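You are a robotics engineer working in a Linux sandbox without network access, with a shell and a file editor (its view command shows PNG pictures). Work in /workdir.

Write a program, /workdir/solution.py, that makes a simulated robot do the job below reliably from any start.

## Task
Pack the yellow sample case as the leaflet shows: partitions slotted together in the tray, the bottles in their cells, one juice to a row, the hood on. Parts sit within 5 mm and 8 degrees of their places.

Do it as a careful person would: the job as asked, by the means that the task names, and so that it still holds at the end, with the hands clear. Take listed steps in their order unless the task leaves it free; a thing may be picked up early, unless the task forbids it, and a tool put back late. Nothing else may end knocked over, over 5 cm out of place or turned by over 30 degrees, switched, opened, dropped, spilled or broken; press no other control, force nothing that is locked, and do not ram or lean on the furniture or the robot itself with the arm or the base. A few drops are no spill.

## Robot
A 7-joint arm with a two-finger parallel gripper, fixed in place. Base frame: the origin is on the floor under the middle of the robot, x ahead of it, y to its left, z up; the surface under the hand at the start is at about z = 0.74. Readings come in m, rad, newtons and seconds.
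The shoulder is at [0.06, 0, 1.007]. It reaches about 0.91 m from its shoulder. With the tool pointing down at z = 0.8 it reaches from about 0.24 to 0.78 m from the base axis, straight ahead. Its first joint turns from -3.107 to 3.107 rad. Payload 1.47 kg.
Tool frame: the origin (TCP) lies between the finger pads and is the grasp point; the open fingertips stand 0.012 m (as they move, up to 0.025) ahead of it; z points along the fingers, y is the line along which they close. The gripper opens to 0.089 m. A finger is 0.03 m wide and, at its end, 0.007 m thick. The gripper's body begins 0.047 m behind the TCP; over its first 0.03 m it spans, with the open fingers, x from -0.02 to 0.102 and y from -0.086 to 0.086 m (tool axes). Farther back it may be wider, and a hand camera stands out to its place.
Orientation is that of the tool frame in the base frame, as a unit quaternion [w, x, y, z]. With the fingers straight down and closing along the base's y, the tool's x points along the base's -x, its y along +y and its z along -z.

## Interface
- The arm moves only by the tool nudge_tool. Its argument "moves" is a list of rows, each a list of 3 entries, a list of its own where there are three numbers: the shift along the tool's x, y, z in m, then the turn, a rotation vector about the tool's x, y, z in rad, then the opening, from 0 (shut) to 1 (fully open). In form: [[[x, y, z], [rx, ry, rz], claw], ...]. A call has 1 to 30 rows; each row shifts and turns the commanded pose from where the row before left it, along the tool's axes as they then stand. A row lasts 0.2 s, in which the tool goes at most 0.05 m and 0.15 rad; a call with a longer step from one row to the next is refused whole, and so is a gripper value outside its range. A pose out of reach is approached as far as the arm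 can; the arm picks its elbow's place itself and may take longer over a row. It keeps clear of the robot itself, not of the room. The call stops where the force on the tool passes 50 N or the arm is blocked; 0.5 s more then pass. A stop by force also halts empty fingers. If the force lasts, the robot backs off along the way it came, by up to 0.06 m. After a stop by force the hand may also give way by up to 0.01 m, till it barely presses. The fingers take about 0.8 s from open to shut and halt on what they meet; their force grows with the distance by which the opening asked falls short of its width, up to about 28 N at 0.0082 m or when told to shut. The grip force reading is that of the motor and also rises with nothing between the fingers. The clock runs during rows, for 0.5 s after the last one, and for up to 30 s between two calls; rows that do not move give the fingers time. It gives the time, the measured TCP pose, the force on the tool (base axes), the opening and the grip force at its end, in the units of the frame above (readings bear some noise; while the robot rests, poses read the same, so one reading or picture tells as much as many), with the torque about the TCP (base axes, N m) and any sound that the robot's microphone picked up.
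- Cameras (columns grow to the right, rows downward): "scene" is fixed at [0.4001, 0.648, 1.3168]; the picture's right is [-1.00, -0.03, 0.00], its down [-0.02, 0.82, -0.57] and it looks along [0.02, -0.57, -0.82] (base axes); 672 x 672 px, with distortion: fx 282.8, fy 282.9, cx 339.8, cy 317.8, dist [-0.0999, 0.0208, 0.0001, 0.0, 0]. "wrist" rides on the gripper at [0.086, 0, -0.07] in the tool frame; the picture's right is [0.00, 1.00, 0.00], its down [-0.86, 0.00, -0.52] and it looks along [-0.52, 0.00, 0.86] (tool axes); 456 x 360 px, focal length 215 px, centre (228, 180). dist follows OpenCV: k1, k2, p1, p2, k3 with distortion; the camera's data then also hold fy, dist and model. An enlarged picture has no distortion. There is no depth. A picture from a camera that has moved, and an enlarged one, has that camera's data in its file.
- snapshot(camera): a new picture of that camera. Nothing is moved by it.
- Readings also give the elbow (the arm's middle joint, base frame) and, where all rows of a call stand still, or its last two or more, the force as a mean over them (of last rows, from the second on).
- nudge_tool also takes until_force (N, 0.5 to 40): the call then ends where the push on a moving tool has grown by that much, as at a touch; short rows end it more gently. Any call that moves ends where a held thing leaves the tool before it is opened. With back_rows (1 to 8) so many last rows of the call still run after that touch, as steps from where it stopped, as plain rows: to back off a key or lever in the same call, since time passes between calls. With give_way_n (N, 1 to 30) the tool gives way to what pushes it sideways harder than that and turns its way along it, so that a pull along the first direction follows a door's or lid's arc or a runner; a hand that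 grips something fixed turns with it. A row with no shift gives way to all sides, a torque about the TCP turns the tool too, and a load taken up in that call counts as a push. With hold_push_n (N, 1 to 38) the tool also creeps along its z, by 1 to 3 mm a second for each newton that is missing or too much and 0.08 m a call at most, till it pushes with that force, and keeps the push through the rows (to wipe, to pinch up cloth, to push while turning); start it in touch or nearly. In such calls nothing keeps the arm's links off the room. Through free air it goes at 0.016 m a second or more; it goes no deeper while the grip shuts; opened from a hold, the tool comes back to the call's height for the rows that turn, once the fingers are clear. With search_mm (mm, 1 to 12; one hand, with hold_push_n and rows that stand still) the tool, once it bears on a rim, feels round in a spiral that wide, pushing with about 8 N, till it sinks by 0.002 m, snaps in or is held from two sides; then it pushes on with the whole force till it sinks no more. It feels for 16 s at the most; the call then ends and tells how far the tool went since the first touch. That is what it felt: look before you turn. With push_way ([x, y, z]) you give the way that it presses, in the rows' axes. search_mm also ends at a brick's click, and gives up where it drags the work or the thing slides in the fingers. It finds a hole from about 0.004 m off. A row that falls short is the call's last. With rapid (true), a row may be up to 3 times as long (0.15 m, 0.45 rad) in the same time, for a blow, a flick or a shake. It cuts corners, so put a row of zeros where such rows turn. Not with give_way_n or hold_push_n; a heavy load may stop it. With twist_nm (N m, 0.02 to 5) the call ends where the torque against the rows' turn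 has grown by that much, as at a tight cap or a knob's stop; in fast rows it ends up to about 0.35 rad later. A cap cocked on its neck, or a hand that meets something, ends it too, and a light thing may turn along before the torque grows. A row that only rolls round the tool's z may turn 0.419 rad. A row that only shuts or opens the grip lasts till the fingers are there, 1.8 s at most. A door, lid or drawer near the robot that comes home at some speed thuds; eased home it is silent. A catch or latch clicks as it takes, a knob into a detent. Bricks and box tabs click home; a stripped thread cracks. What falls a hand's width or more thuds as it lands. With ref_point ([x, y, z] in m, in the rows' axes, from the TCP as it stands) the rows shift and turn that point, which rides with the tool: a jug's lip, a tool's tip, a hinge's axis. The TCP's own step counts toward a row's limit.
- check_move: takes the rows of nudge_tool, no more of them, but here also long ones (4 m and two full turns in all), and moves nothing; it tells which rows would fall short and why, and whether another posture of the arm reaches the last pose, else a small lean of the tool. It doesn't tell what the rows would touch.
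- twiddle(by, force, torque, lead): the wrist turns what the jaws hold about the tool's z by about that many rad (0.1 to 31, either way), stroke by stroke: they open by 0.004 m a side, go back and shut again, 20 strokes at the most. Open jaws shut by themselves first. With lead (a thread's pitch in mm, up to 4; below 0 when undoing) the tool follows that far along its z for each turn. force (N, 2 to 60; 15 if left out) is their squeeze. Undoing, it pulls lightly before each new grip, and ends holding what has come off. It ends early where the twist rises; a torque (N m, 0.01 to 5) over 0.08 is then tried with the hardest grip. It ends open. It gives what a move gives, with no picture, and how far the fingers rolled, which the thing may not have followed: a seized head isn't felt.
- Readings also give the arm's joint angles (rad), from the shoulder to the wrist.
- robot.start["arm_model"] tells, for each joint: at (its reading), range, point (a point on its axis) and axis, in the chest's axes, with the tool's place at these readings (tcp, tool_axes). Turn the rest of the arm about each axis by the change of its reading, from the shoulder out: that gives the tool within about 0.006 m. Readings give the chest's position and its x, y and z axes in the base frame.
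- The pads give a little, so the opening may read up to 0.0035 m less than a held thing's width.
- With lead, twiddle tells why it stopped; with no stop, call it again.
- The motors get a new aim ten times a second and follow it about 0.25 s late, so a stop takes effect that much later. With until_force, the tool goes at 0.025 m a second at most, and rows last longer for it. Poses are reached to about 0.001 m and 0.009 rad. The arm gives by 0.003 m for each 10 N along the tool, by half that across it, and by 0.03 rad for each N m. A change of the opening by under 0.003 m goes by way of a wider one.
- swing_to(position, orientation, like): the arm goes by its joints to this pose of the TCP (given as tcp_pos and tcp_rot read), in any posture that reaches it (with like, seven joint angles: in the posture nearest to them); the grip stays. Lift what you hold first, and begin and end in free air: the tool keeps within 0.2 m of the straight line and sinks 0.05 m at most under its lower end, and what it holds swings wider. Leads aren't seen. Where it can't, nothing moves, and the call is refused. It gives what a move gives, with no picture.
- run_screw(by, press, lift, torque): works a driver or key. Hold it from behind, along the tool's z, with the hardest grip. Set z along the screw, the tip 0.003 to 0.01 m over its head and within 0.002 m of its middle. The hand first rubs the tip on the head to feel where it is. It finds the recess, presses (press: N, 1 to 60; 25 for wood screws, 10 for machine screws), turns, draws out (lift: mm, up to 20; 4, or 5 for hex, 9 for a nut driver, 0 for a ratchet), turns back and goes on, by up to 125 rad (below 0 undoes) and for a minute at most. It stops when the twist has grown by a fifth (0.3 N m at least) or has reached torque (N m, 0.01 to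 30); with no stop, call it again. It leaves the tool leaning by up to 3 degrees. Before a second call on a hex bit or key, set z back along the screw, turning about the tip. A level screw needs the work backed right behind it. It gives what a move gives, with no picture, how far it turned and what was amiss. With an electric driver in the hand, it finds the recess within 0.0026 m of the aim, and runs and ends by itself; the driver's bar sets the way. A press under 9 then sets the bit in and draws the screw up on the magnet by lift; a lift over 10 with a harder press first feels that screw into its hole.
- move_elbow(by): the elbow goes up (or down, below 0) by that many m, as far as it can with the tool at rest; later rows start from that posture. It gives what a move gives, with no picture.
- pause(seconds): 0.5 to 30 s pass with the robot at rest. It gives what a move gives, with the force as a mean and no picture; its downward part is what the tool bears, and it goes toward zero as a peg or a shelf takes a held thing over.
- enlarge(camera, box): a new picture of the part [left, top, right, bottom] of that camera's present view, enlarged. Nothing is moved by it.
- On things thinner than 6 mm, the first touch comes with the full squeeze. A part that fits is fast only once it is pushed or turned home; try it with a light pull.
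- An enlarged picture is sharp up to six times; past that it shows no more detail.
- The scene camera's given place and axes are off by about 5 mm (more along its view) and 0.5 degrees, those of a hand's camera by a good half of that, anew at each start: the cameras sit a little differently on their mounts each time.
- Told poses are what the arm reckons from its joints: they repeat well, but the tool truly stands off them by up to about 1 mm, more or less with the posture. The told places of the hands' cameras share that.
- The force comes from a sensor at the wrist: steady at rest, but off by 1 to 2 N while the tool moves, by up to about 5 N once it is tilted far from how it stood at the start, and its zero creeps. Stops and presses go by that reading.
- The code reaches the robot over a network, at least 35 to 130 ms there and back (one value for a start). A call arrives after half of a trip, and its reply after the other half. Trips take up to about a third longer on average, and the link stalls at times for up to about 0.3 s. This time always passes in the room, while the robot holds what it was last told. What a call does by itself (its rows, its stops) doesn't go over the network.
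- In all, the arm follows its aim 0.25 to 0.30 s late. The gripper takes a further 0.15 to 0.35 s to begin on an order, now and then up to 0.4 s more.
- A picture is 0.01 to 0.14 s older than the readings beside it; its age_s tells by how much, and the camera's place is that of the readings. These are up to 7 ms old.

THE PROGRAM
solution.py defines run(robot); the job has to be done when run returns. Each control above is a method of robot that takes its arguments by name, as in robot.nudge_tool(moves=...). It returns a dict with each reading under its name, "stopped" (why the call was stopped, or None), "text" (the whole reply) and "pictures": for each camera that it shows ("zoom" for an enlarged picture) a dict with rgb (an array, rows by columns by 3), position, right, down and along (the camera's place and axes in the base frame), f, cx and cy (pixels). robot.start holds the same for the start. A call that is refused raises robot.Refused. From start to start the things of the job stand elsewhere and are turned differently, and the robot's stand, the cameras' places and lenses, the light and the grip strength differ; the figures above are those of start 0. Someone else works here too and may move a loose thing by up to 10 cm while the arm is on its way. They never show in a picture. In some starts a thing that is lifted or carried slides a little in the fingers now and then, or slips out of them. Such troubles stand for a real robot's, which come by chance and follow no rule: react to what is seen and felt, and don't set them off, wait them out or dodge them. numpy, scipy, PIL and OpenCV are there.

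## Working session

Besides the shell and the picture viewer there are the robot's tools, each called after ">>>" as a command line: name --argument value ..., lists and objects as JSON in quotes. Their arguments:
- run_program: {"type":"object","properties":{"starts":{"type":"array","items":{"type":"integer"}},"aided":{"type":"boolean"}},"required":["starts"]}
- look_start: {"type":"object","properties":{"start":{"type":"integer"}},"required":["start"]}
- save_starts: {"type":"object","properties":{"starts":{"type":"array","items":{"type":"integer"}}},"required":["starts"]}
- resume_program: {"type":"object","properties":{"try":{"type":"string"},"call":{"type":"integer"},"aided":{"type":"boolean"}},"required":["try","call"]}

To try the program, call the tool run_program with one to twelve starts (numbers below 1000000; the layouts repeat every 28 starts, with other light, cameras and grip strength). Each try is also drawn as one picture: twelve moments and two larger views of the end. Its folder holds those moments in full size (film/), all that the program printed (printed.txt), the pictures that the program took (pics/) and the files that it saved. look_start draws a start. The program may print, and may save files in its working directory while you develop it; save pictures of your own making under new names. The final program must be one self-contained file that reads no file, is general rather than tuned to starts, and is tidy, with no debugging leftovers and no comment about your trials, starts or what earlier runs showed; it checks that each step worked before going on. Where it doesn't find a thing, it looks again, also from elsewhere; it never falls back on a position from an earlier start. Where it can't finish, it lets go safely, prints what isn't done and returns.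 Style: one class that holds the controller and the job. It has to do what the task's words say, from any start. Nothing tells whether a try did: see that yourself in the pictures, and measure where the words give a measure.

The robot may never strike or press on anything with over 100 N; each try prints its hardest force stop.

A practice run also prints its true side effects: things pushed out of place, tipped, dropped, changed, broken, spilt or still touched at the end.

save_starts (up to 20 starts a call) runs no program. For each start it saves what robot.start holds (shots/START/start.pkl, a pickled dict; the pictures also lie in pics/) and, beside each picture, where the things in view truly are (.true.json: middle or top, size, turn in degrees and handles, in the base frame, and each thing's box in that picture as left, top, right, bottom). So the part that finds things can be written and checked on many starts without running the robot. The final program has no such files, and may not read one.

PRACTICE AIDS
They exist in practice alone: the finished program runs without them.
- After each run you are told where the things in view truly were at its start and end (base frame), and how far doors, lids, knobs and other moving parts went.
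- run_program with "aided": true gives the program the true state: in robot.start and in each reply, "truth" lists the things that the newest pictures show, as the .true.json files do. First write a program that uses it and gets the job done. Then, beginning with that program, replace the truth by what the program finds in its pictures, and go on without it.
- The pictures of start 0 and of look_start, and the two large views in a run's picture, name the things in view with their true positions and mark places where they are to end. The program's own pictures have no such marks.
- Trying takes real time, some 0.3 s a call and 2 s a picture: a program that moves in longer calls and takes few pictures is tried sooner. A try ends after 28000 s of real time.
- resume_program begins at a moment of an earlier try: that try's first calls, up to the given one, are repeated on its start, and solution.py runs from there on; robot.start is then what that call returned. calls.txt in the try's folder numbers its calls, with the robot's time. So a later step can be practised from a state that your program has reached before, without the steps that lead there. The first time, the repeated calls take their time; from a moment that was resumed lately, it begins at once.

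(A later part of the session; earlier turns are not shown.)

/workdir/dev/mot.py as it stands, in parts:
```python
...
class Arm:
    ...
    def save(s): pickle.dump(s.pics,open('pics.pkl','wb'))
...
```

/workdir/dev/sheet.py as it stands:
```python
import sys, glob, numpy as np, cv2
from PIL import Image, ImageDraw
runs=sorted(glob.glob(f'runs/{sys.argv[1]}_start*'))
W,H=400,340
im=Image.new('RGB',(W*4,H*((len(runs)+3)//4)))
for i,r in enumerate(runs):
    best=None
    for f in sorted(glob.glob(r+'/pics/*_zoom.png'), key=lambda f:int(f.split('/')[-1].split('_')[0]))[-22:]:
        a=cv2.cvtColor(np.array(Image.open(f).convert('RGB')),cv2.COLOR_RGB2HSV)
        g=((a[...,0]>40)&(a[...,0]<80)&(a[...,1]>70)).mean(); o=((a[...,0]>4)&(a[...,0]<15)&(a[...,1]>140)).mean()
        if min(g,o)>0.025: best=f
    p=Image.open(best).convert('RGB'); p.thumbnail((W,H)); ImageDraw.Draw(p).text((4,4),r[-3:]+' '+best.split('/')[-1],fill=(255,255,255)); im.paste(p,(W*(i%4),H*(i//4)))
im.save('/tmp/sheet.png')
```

View /tmp/sheet.png

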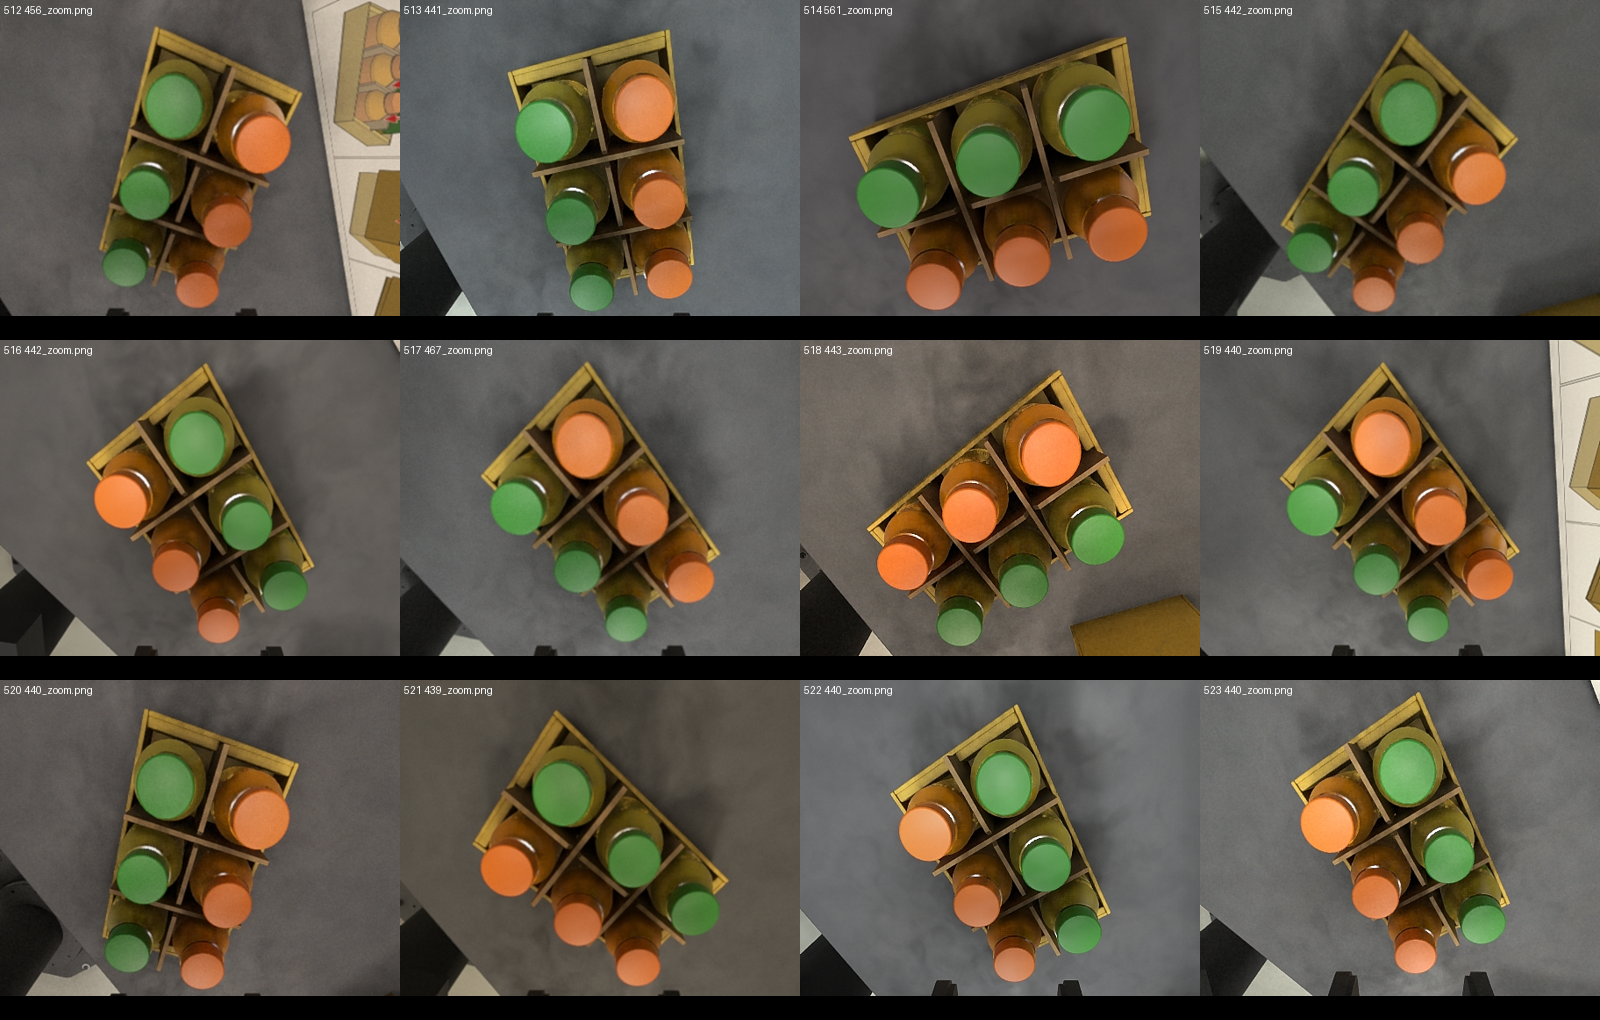

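View /workdir/runs/064_start514/film.png

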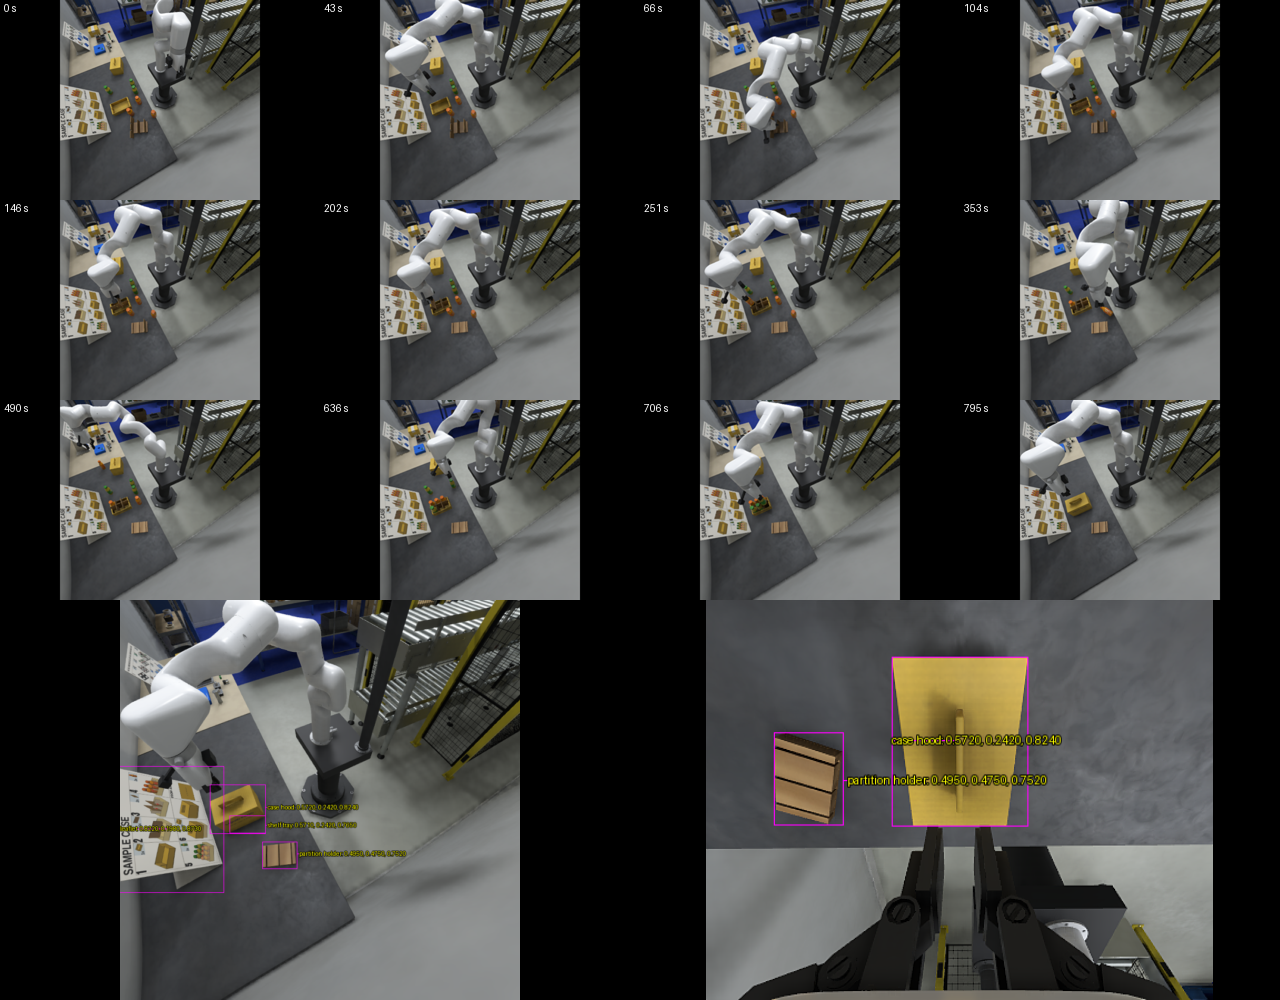

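>>> run_program --starts '[524,525,526,527,528,529,530,531]' --aided false

```text
start 524: the program ran to its end; ended at 643 s after 485 calls; force stops 0; side effects: none; picture: runs/065_start524/film.png
truly, at the start (base frame, m): shelf tray middle [0.253, 0.65, 0.765], turned -52.0 degrees; long partition middle [0.121, 0.641, 0.786], turned -35.0 degrees; short partition middle [0.067, 0.562, 0.786], turned -35.0 degrees; short partition middle [0.094, 0.601, 0.786], turned -35.0 degrees; orange juice bottle middle [0.024, 0.484, 0.796], turned 99.0 degrees; orange juice bottle middle [0.324, 0.347, 0.796], turned -110.0 degrees; orange juice bottle middle [0.285, 0.454, 0.796], turned -36.0 degrees; apple juice bottle middle [0.139, 0.423, 0.796], turned 6.0 degrees; apple juice bottle middle [0.35, 0.25, 0.796], turned 147.0 degrees; apple juice bottle middle [0.443, 0.409, 0.796], turned 117.0 degrees; case hood middle [0.66, 0.225, 0.805], turned 133.0 degrees; partition holder middle [0.093, 0.6, 0.752], turned -35.0 degrees
truly, at the end (base frame, m): shelf tray middle [0.253, 0.65, 0.765], turned -52.0 degrees; case hood middle [0.253, 0.651, 0.824], turned -51.0 degrees; partition holder middle [0.093, 0.599, 0.752], turned -35.0 degrees; leaflet middle [0.536, 0.654, 0.873], turned -54.0 degrees
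the apple bottle 2 slipped out of the fingers; looking again
The case is packed.

start 525: the program ran to its end; ended at 551 s after 447 calls; force stops 0; side effects: none; picture: runs/065_start525/film.png
truly, at the start (base frame, m): shelf tray middle [0.533, 0.139, 0.765], turned -180.0 degrees; long partition middle [0.605, 0.425, 0.786], turned -118.0 degrees; short partition middle [0.521, 0.47, 0.786], turned -118.0 degrees; short partition middle [0.563, 0.448, 0.786], turned -118.0 degrees; orange juice bottle middle [0.455, 0.602, 0.796], turned -75.0 degrees; orange juice bottle middle [0.518, 0.329, 0.796], turned -24.0 degrees; orange juice bottle middle [0.539, 0.562, 0.796], turned 69.0 degrees; apple juice bottle middle [0.677, 0.071, 0.796], turned -36.0 degrees; apple juice bottle middle [0.661, 0.256, 0.796], turned 31.0 degrees; apple juice bottle middle [0.442, 0.036, 0.796], turned -50.0 degrees; case hood middle [0.591, -0.114, 0.805], turned -64.0 degrees; partition holder middle [0.562, 0.449, 0.752], turned -118.0 degrees
truly, at the end (base frame, m): shelf tray middle [0.534, 0.138, 0.765], turned -179.0 degrees; case hood middle [0.536, 0.138, 0.824], turned 1.0 degrees; leaflet middle [0.888, 0.172, 0.873], turned -79.0 degrees; partition holder middle [0.561, 0.449, 0.752], turned -118.0 degrees
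The case is packed.

start 526: the program ran to its end; ended at 611 s after 465 calls; force stops 0; side effects: none; picture: runs/065_start526/film.png
truly, at the start (base frame, m): shelf tray middle [0.207, 0.586, 0.765], turned 53.0 degrees; long partition middle [0.093, 0.732, 0.786], turned -58.0 degrees; short partition middle [0.011, 0.68, 0.786], turned -58.0 degrees; short partition middle [0.052, 0.706, 0.786], turned -58.0 degrees; orange juice bottle middle [0.382, 0.613, 0.796], turned -128.0 degrees; orange juice bottle middle [0.178, 0.748, 0.796], turned -68.0 degrees; orange juice bottle middle [0.447, 0.482, 0.796], turned 133.0 degrees; apple juice bottle middle [0.277, 0.406, 0.796], turned -166.0 degrees; apple juice bottle middle [0.363, 0.458, 0.796], turned -61.0 degrees; apple juice bottle middle [0.401, 0.535, 0.796], turned 171.0 degrees; case hood middle [0.563, 0.342, 0.805], turned -81.0 degrees; partition holder middle [0.051, 0.705, 0.752], turned -58.0 degrees
truly, at the end (base frame, m): case hood middle [0.208, 0.586, 0.824], turned -127.0 degrees; partition holder middle [0.05, 0.705, 0.752], turned -58.0 degrees; leaflet middle [0.467, 0.748, 0.873], turned -48.0 degrees
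the holder stands the other way round; looking again
The case is packed.

start 527: the program ran to its end; ended at 565 s after 434 calls; force stops 0; side effects: none; picture: runs/065_start527/film.png
truly, at the start (base frame, m): shelf tray middle [0.568, 0.236, 0.765], turned 51.0 degrees; long partition middle [0.504, 0.541, 0.786], turned -53.0 degrees; short partition middle [0.428, 0.483, 0.786], turned -53.0 degrees; short partition middle [0.466, 0.512, 0.786], turned -53.0 degrees; orange juice bottle middle [0.473, 0.097, 0.796], turned -157.0 degrees; orange juice bottle middle [0.549, 0.39, 0.796], turned 130.0 degrees; orange juice bottle middle [0.651, 0.508, 0.796], turned 117.0 degrees; apple juice bottle middle [0.389, 0.08, 0.796], turned -110.0 degrees; apple juice bottle middle [0.631, 0.369, 0.796], turned 168.0 degrees; apple juice bottle middle [0.414, 0.264, 0.796], turned -96.0 degrees; case hood middle [0.55, -0.046, 0.805], turned 178.0 degrees
truly, at the end (base frame, m): shelf tray middle [0.569, 0.235, 0.765], turned 51.0 degrees; case hood middle [0.569, 0.235, 0.824], turned -129.0 degrees; leaflet middle [0.829, 0.295, 0.873], turned -97.0 degrees; partition holder middle [0.465, 0.512, 0.752], turned -53.0 degrees
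The case is packed.

start 528: the program ran to its end; ended at 550 s after 434 calls; force stops 0; side effects: none; picture: runs/065_start528/film.png
truly, at the start (base frame, m): shelf tray middle [0.327, 0.339, 0.765], turned 46.0 degrees; long partition middle [0.201, 0.466, 0.786], turned -45.0 degrees; short partition middle [0.133, 0.399, 0.786], turned -45.0 degrees; short partition middle [0.167, 0.432, 0.786], turned -45.0 degrees; orange juice bottle middle [0.394, 0.448, 0.796], turned 105.0 degrees; orange juice bottle middle [0.466, 0.312, 0.796], turned 98.0 degrees; orange juice bottle middle [0.324, 0.616, 0.796], turned -119.0 degrees; apple juice bottle middle [0.344, 0.187, 0.796], turned 109.0 degrees; apple juice bottle middle [0.438, 0.106, 0.796], turned 11.0 degrees; apple juice bottle middle [0.416, 0.249, 0.796], turned 38.0 degrees; case hood middle [0.689, 0.089, 0.805], turned -88.0 degrees
truly, at the end (base frame, m): shelf tray middle [0.327, 0.339, 0.765], turned 46.0 degrees; case hood middle [0.328, 0.338, 0.824], turned -134.0 degrees; partition holder middle [0.165, 0.431, 0.752], turned -45.0 degrees; leaflet middle [0.61, 0.502, 0.873], turned -50.0 degrees
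The case is packed.

start 529: the program ran to its end; ended at 647 s after 488 calls; force stops 0; side effects: none; picture: runs/065_start529/film.png
truly, at the start (base frame, m): shelf tray middle [0.485, 0.177, 0.765], turned 146.0 degrees; long partition middle [0.626, 0.535, 0.786], turned -81.0 degrees; short partition middle [0.531, 0.52, 0.786], turned -81.0 degrees; short partition middle [0.579, 0.528, 0.786], turned -81.0 degrees; orange juice bottle middle [0.456, 0.541, 0.796], turned 177.0 degrees; orange juice bottle middle [0.619, 0.351, 0.796], turned -92.0 degrees; orange juice bottle middle [0.451, 0.349, 0.796], turned 120.0 degrees; apple juice bottle middle [0.659, 0.1, 0.796], turned 163.0 degrees; apple juice bottle middle [0.517, 0.035, 0.796], turned -103.0 degrees; apple juice bottle middle [0.39, 0.002, 0.796], turned -42.0 degrees; case hood middle [0.546, -0.1, 0.805], turned -99.0 degrees
truly, at the end (base frame, m): shelf tray middle [0.485, 0.177, 0.765], turned 146.0 degrees; case hood middle [0.486, 0.176, 0.824], turned -34.0 degrees; leaflet middle [0.842, 0.243, 0.873], turned -88.0 degrees; partition holder middle [0.577, 0.527, 0.752], turned -82.0 degrees
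The case is packed.

start 530: the program ran to its end; ended at 632 s after 490 calls; force stops 0; side effects: none; picture: runs/065_start530/film.png
truly, at the start (base frame, m): shelf tray middle [0.387, 0.506, 0.765], turned 113.0 degrees; long partition middle [0.155, 0.72, 0.786], turned -50.0 degrees; short partition middle [0.081, 0.658, 0.786], turned -50.0 degrees; short partition middle [0.118, 0.689, 0.786], turned -50.0 degrees; orange juice bottle middle [0.431, 0.351, 0.796], turned -15.0 degrees; orange juice bottle middle [0.167, 0.437, 0.796], turned 44.0 degrees; orange juice bottle middle [0.268, 0.615, 0.796], turned 93.0 degrees; apple juice bottle middle [0.381, 0.273, 0.796], turned -146.0 degrees; apple juice bottle middle [0.229, 0.377, 0.796], turned -125.0 degrees; apple juice bottle middle [0.274, 0.442, 0.796], turned 48.0 degrees; case hood middle [0.519, 0.086, 0.805], turned -30.0 degrees; partition holder middle [0.117, 0.688, 0.752], turned -50.0 degrees
truly, at the end (base frame, m): case hood middle [0.387, 0.507, 0.824], turned 113.0 degrees; leaflet middle [0.545, 0.663, 0.873], turned -36.0 degrees
the fingers missed the hood; looking again
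The case is packed.

start 531: the program ran to its end; ended at 573 s after 437 calls; force stops 0; side effects: none; picture: runs/065_start531/film.png
truly, at the start (base frame, m): shelf tray middle [0.318, 0.623, 0.765], turned -67.0 degrees; long partition middle [0.097, 0.711, 0.786], turned -51.0 degrees; short partition middle [0.022, 0.651, 0.786], turned -51.0 degrees; short partition middle [0.06, 0.681, 0.786], turned -51.0 degrees; orange juice bottle middle [0.1, 0.527, 0.796], turned -132.0 degrees; orange juice bottle middle [0.168, 0.498, 0.796], turned -142.0 degrees; orange juice bottle middle [0.222, 0.46, 0.796], turned 56.0 degrees; apple juice bottle middle [0.381, 0.461, 0.796], turned -128.0 degrees; apple juice bottle middle [0.356, 0.251, 0.796], turned -64.0 degrees; apple juice bottle middle [0.465, 0.187, 0.796], turned 38.0 degrees; case hood middle [0.521, 0.404, 0.805], turned -149.0 degrees
truly, at the end (base frame, m): shelf tray middle [0.318, 0.624, 0.765], turned -67.0 degrees; case hood middle [0.317, 0.625, 0.824], turned -67.0 degrees; leaflet middle [0.425, 0.825, 0.873], turned -43.0 degrees; partition holder middle [0.058, 0.68, 0.752], turned -51.0 degrees
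The case is packed.
```

>>> run_program --starts '[532,533,534,535,536,537,538,539]' --aided false

```text
start 532: the program ran to its end; ended at 730 s after 552 calls; force stops 0; side effects: none; picture: runs/066_start532/film.png
truly, at the start (base frame, m): shelf tray middle [0.403, 0.342, 0.765], turned 60.0 degrees; long partition middle [0.467, 0.562, 0.786], turned -73.0 degrees; short partition middle [0.375, 0.533, 0.786], turned -73.0 degrees; short partition middle [0.421, 0.548, 0.786], turned -73.0 degrees; orange juice bottle middle [0.642, 0.581, 0.796], turned 164.0 degrees; orange juice bottle middle [0.582, 0.263, 0.796], turned 8.0 degrees; orange juice bottle middle [0.542, 0.524, 0.796], turned -170.0 degrees; apple juice bottle middle [0.399, 0.082, 0.796], turned -124.0 degrees; apple juice bottle middle [0.59, 0.13, 0.796], turned -64.0 degrees; apple juice bottle middle [0.511, 0.11, 0.796], turned 177.0 degrees; case hood middle [0.498, -0.127, 0.805], turned 78.0 degrees; partition holder middle [0.419, 0.547, 0.752], turned -73.0 degrees
truly, at the end (base frame, m): shelf tray middle [0.403, 0.343, 0.765], turned 60.0 degrees; case hood middle [0.403, 0.342, 0.824], turned -120.0 degrees; partition holder middle [0.419, 0.547, 0.752], turned -73.0 degrees; leaflet middle [0.765, 0.142, 0.873], turned -91.0 degrees
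the hood slipped out of the fingers; looking again
the hood slipped out of the fingers; looking again
The case is packed.

start 533: the program ran to its end; ended at 582 s after 460 calls; force stops 0; side effects: none; picture: runs/066_start533/film.png
truly, at the start (base frame, m): shelf tray middle [0.353, 0.504, 0.765], turned -52.0 degrees; long partition middle [0.173, 0.758, 0.786], turned -43.0 degrees; short partition middle [0.108, 0.687, 0.786], turned -43.0 degrees; short partition middle [0.14, 0.722, 0.786], turned -43.0 degrees; orange juice bottle middle [0.475, 0.371, 0.796], turned 122.0 degrees; orange juice bottle middle [0.201, 0.486, 0.796], turned 94.0 degrees; orange juice bottle middle [0.106, 0.553, 0.796], turned -49.0 degrees; apple juice bottle middle [0.325, 0.377, 0.796], turned 63.0 degrees; apple juice bottle middle [0.181, 0.569, 0.796], turned 26.0 degrees; apple juice bottle middle [0.309, 0.671, 0.796], turned -132.0 degrees; case hood middle [0.598, 0.271, 0.805], turned -4.0 degrees; leaflet middle [0.525, 0.7, 0.873], turned -45.0 degrees
truly, at the end (base frame, m): shelf tray middle [0.352, 0.503, 0.765], turned -53.0 degrees; case hood middle [0.352, 0.504, 0.824], turned 127.0 degrees; leaflet middle [0.525, 0.7, 0.873], turned -45.0 degrees; partition holder middle [0.138, 0.722, 0.752], turned -42.0 degrees
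The case is packed.

start 534: the program ran to its end; ended at 595 s after 463 calls; force stops 0; side effects: none; picture: runs/066_start534/film.png
truly, at the start (base frame, m): shelf tray middle [0.291, 0.499, 0.765], turned -42.0 degrees; long partition middle [0.129, 0.791, 0.786], turned -34.0 degrees; short partition middle [0.076, 0.711, 0.786], turned -34.0 degrees; short partition middle [0.102, 0.751, 0.786], turned -34.0 degrees; orange juice bottle middle [0.227, 0.621, 0.796], turned 168.0 degrees; orange juice bottle middle [0.247, 0.372, 0.796], turned 20.0 degrees; orange juice bottle middle [0.104, 0.603, 0.796], turned -86.0 degrees; apple juice bottle middle [0.375, 0.178, 0.796], turned 14.0 degrees; apple juice bottle middle [0.432, 0.454, 0.796], turned -95.0 degrees; apple juice bottle middle [0.373, 0.289, 0.796], turned 126.0 degrees; case hood middle [0.583, 0.286, 0.805], turned 121.0 degrees; leaflet middle [0.522, 0.685, 0.873], turned -51.0 degrees
truly, at the end (base frame, m): shelf tray middle [0.291, 0.499, 0.765], turned -42.0 degrees; case hood middle [0.291, 0.499, 0.824], turned -42.0 degrees; leaflet middle [0.522, 0.685, 0.873], turned -51.0 degrees; partition holder middle [0.1, 0.75, 0.752], turned -33.0 degrees
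The case is packed.

start 535: the program ran to its end; ended at 624 s after 503 calls; force stops 0; side effects: none; picture: runs/066_start535/film.png
truly, at the start (base frame, m): shelf tray middle [0.458, 0.208, 0.765], turned -179.0 degrees; long partition middle [0.47, 0.419, 0.786], turned -81.0 degrees; short partition middle [0.375, 0.404, 0.786], turned -81.0 degrees; short partition middle [0.423, 0.412, 0.786], turned -81.0 degrees; orange juice bottle middle [0.599, 0.371, 0.796], turned 64.0 degrees; orange juice bottle middle [0.614, 0.173, 0.796], turned -7.0 degrees; orange juice bottle middle [0.492, 0.302, 0.796], turned 94.0 degrees; apple juice bottle middle [0.58, 0.078, 0.796], turned -84.0 degrees; apple juice bottle middle [0.336, 0.093, 0.796], turned -54.0 degrees; apple juice bottle middle [0.486, 0.058, 0.796], turned -79.0 degrees; case hood middle [0.431, -0.138, 0.805], turned 42.0 degrees; leaflet middle [0.8, 0.13, 0.873], turned -105.0 degrees
truly, at the end (base frame, m): shelf tray middle [0.459, 0.208, 0.765], turned -179.0 degrees; case hood middle [0.46, 0.208, 0.824], turned 1.0 degrees; partition holder middle [0.422, 0.412, 0.752], turned -81.0 degrees; leaflet middle [0.8, 0.13, 0.873], turned -105.0 degrees
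the orange bottle 3 slipped out of the fingers; looking again
the apple bottle 1 slipped out of the fingers; looking again
The case is packed.

start 536: the program ran to its end; ended at 554 s after 434 calls; force stops 0; side effects: none; picture: runs/066_start536/film.png
truly, at the start (base frame, m): shelf tray middle [0.35, 0.48, 0.765], turned 46.0 degrees; long partition middle [0.043, 0.733, 0.786], turned -28.0 degrees; short partition middle [-0.002, 0.649, 0.786], turned -28.0 degrees; short partition middle [0.02, 0.691, 0.786], turned -28.0 degrees; orange juice bottle middle [0.169, 0.52, 0.796], turned 163.0 degrees; orange juice bottle middle [0.204, 0.589, 0.796], turned 37.0 degrees; orange juice bottle middle [0.201, 0.43, 0.796], turned 111.0 degrees; apple juice bottle middle [0.329, 0.259, 0.796], turned 67.0 degrees; apple juice bottle middle [0.267, 0.319, 0.796], turned -61.0 degrees; apple juice bottle middle [0.461, 0.306, 0.796], turned -68.0 degrees; case hood middle [0.466, 0.154, 0.805], turned -46.0 degrees; partition holder middle [0.02, 0.69, 0.752], turned -28.0 degrees
truly, at the end (base frame, m): case hood middle [0.35, 0.481, 0.824], turned 46.0 degrees; leaflet middle [0.476, 0.705, 0.873], turned -46.0 degrees
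The case is packed.

start 537: the program ran to its end; ended at 553 s after 434 calls; force stops 0; side effects: none; picture: runs/066_start537/film.png
truly, at the start (base frame, m): shelf tray middle [0.32, 0.519, 0.765], turned -39.0 degrees; long partition middle [0.081, 0.714, 0.786], turned -56.0 degrees; short partition middle [0.001, 0.661, 0.786], turned -56.0 degrees; short partition middle [0.041, 0.687, 0.786], turned -56.0 degrees; orange juice bottle middle [0.272, 0.655, 0.796], turned 144.0 degrees; orange juice bottle middle [0.118, 0.493, 0.796], turned -19.0 degrees; orange juice bottle middle [0.391, 0.393, 0.796], turned -39.0 degrees; apple juice bottle middle [0.298, 0.336, 0.796], turned 40.0 degrees; apple juice bottle middle [0.449, 0.432, 0.796], turned 159.0 degrees; apple juice bottle middle [0.51, 0.342, 0.796], turned 44.0 degrees; case hood middle [0.518, 0.154, 0.805], turned -166.0 degrees
truly, at the end (base frame, m): case hood middle [0.32, 0.519, 0.824], turned -39.0 degrees; leaflet middle [0.424, 0.761, 0.873], turned -37.0 degrees; partition holder middle [0.04, 0.686, 0.752], turned -56.0 degrees
The case is packed.

start 538: the program ran to its end; ended at 560 s after 434 calls; force stops 0; side effects: none; picture: runs/066_start538/film.png
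truly, at the start (base frame, m): shelf tray middle [0.413, 0.143, 0.765], turned -81.0 degrees; long partition middle [0.502, 0.439, 0.786], turned -106.0 degrees; short partition middle [0.41, 0.466, 0.786], turned -106.0 degrees; short partition middle [0.456, 0.452, 0.786], turned -106.0 degrees; orange juice bottle middle [0.543, 0.317, 0.796], turned -79.0 degrees; orange juice bottle middle [0.437, 0.309, 0.796], turned 93.0 degrees; orange juice bottle middle [0.597, 0.412, 0.796], turned -174.0 degrees; apple juice bottle middle [0.46, 0.006, 0.796], turned -89.0 degrees; apple juice bottle middle [0.581, 0.02, 0.796], turned 132.0 degrees; apple juice bottle middle [0.596, -0.121, 0.796], turned 163.0 degrees; case hood middle [0.467, -0.218, 0.805], turned -74.0 degrees; leaflet middle [0.741, 0.18, 0.873], turned -91.0 degrees
truly, at the end (base frame, m): shelf tray middle [0.413, 0.143, 0.765], turned -81.0 degrees; case hood middle [0.413, 0.144, 0.824], turned 98.0 degrees; leaflet middle [0.741, 0.18, 0.873], turned -91.0 degrees; partition holder middle [0.454, 0.453, 0.752], turned -106.0 degrees
The case is packed.

start 539: the program ran to its end; ended at 548 s after 434 calls; force stops 0; side effects: none; picture: runs/066_start539/film.png
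truly, at the start (base frame, m): shelf tray middle [0.31, 0.333, 0.765], turned 129.0 degrees; long partition middle [0.12, 0.633, 0.786], turned -60.0 degrees; short partition middle [0.038, 0.585, 0.786], turned -60.0 degrees; short partition middle [0.079, 0.609, 0.786], turned -60.0 degrees; orange juice bottle middle [0.151, 0.721, 0.796], turned -142.0 degrees; orange juice bottle middle [0.162, 0.512, 0.796], turned -41.0 degrees; orange juice bottle middle [0.085, 0.474, 0.796], turned 124.0 degrees; apple juice bottle middle [0.309, 0.517, 0.796], turned 103.0 degrees; apple juice bottle middle [0.63, 0.378, 0.796], turned 45.0 degrees; apple juice bottle middle [0.386, 0.435, 0.796], turned 23.0 degrees; case hood middle [0.53, 0.203, 0.805], turned 92.0 degrees; leaflet middle [0.512, 0.659, 0.873], turned -32.0 degrees
truly, at the end (base frame, m): case hood middle [0.311, 0.334, 0.824], turned 129.0 degrees; leaflet middle [0.512, 0.659, 0.873], turned -32.0 degrees; partition holder middle [0.078, 0.608, 0.752], turned -60.0 degrees
The case is packed.
```

```bash
cd /workdir && python dev/sheet.py '06[56]' && python -c "
from PIL import Image, ImageDraw
import glob
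im=Image.new('RGB',(1600,800))
for j,r in enumerate(['065_start530','066_start536']):
    fs=sorted(glob.glob(f'runs/{r}/film/*.png'))
    for i,k in enumerate([0,8,10,11]):
        p=Image.open(fs[k]).convert('RGB'); w,h=p.size; p=p.crop((int(w*.15),int(h*.2),int(w*.9),int(h*.95))).resize((400,400)); ImageDraw.Draw(p).text((4,4),r[-3:]+' '+fs[k].split('/')[-1],fill=(255,255,0)); im.paste(p,(400*i,400*j))
im.save('/tmp/holder.png')"; cmp solution.py final.py && cmp solution.py runs/066_start539/solution.py && echo same
```

```text
same
```

View /tmp/sheet.png

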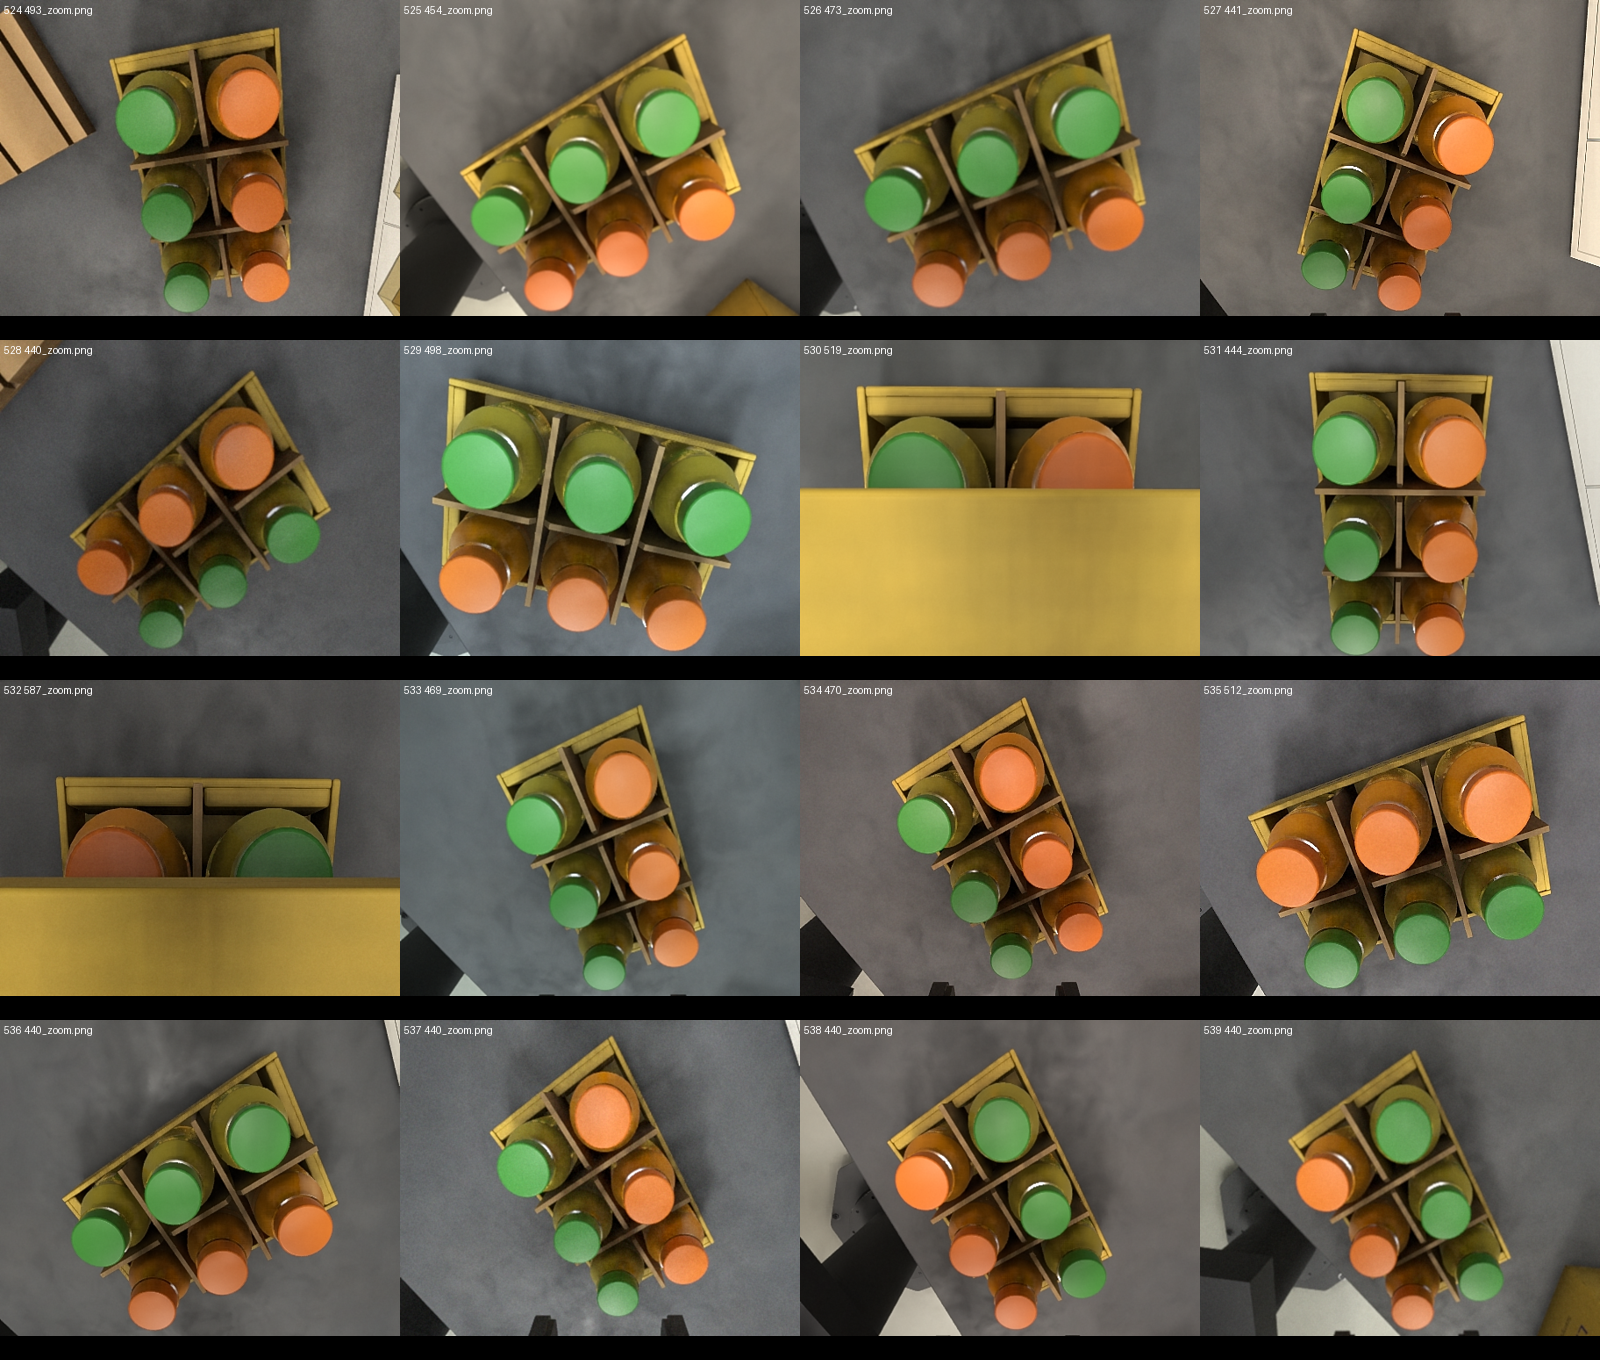

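View /tmp/holder.png

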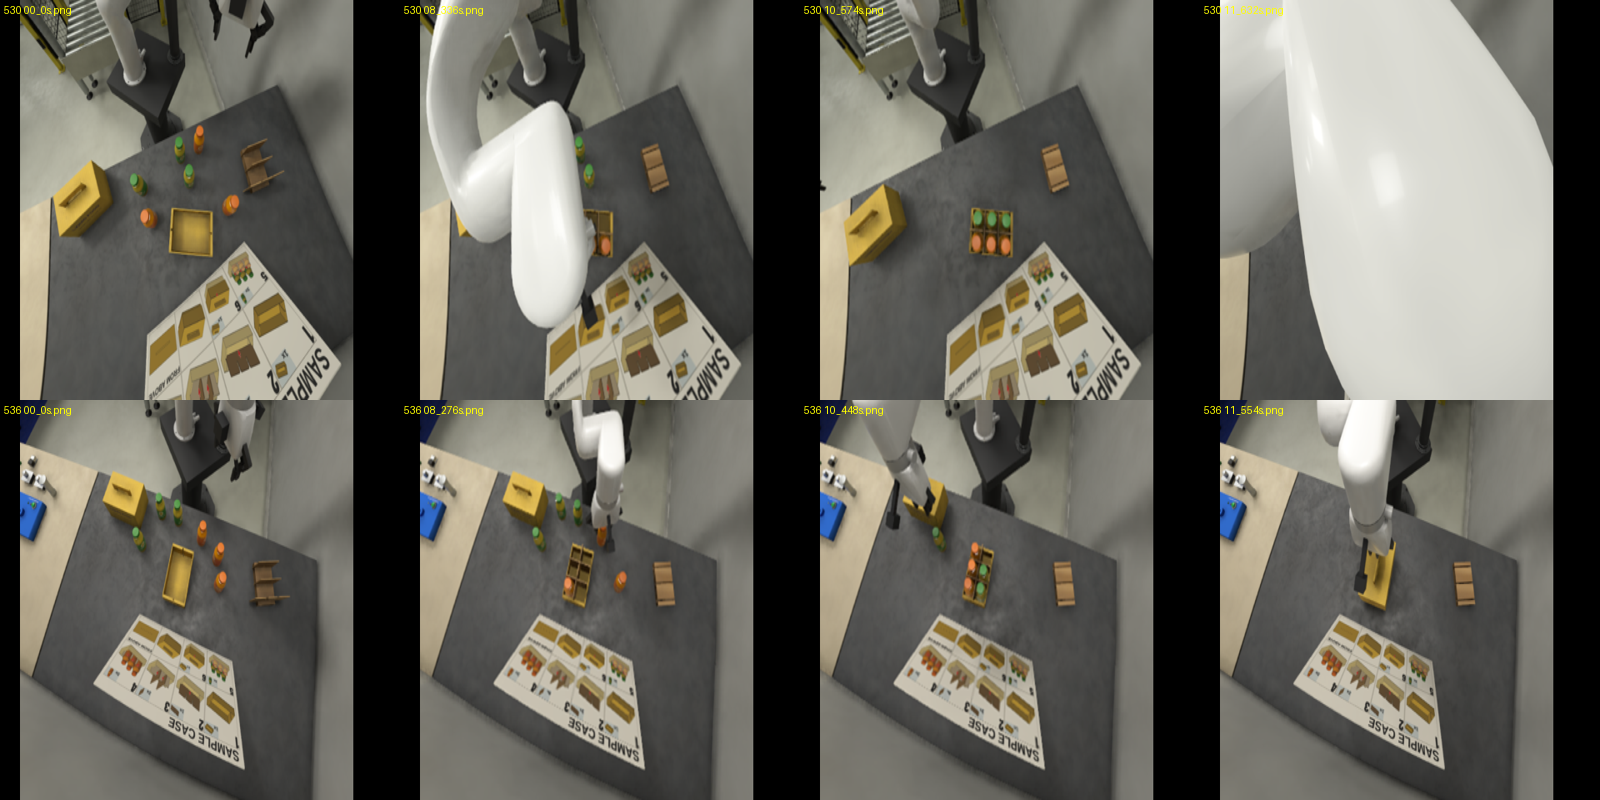

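```bash
cd /workdir && python -c "
from PIL import Image, ImageDraw
import glob
fs=sorted(glob.glob('runs/066_start532/pics/*_zoom.png'), key=lambda f:int(f.split('/')[-1].split('_')[0]))[-8:]
im=Image.new('RGB',(1600,640))
for i,f in enumerate(fs):
    p=Image.open(f).convert('RGB'); p.thumbnail((400,320)); ImageDraw.Draw(p).text((4,4),f.split('/')[-1],fill=(255,255,255)); im.paste(p,(400*(i%4),320*(i//4)))
im.save('/tmp/532.png')"
```

```text
(no output)
```

View /tmp/532.png

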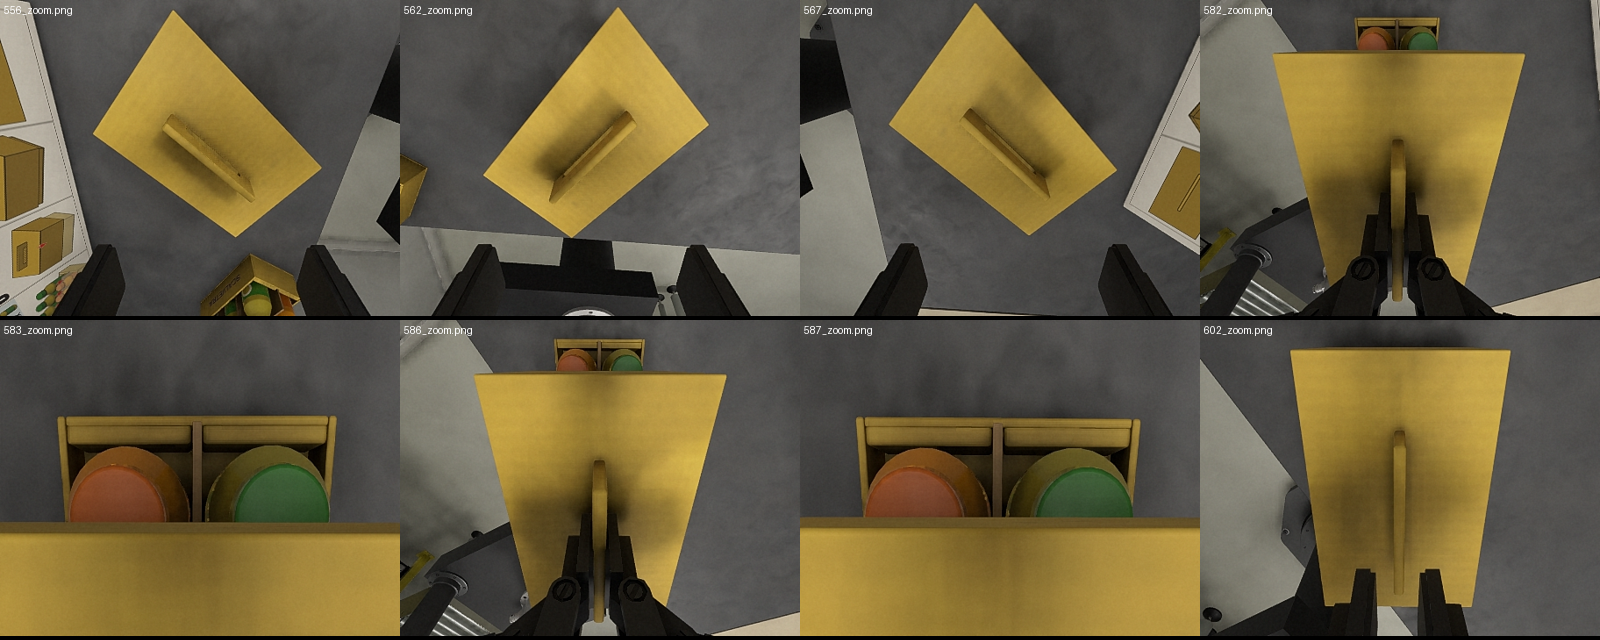

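```bash
cd /workdir && cp "$(ls runs/066_start532/pics/*_zoom.png | sort -t/ -k4 -n | tail -9 | head -1)" /tmp/532b.png
```

```text
(no output)
```

View /tmp/532b.png

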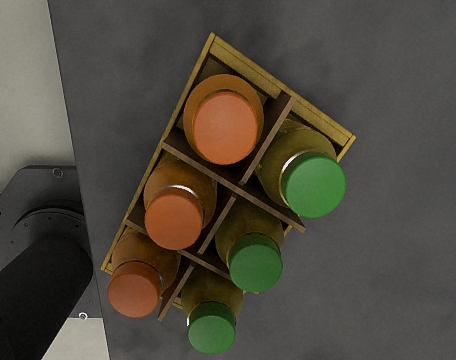

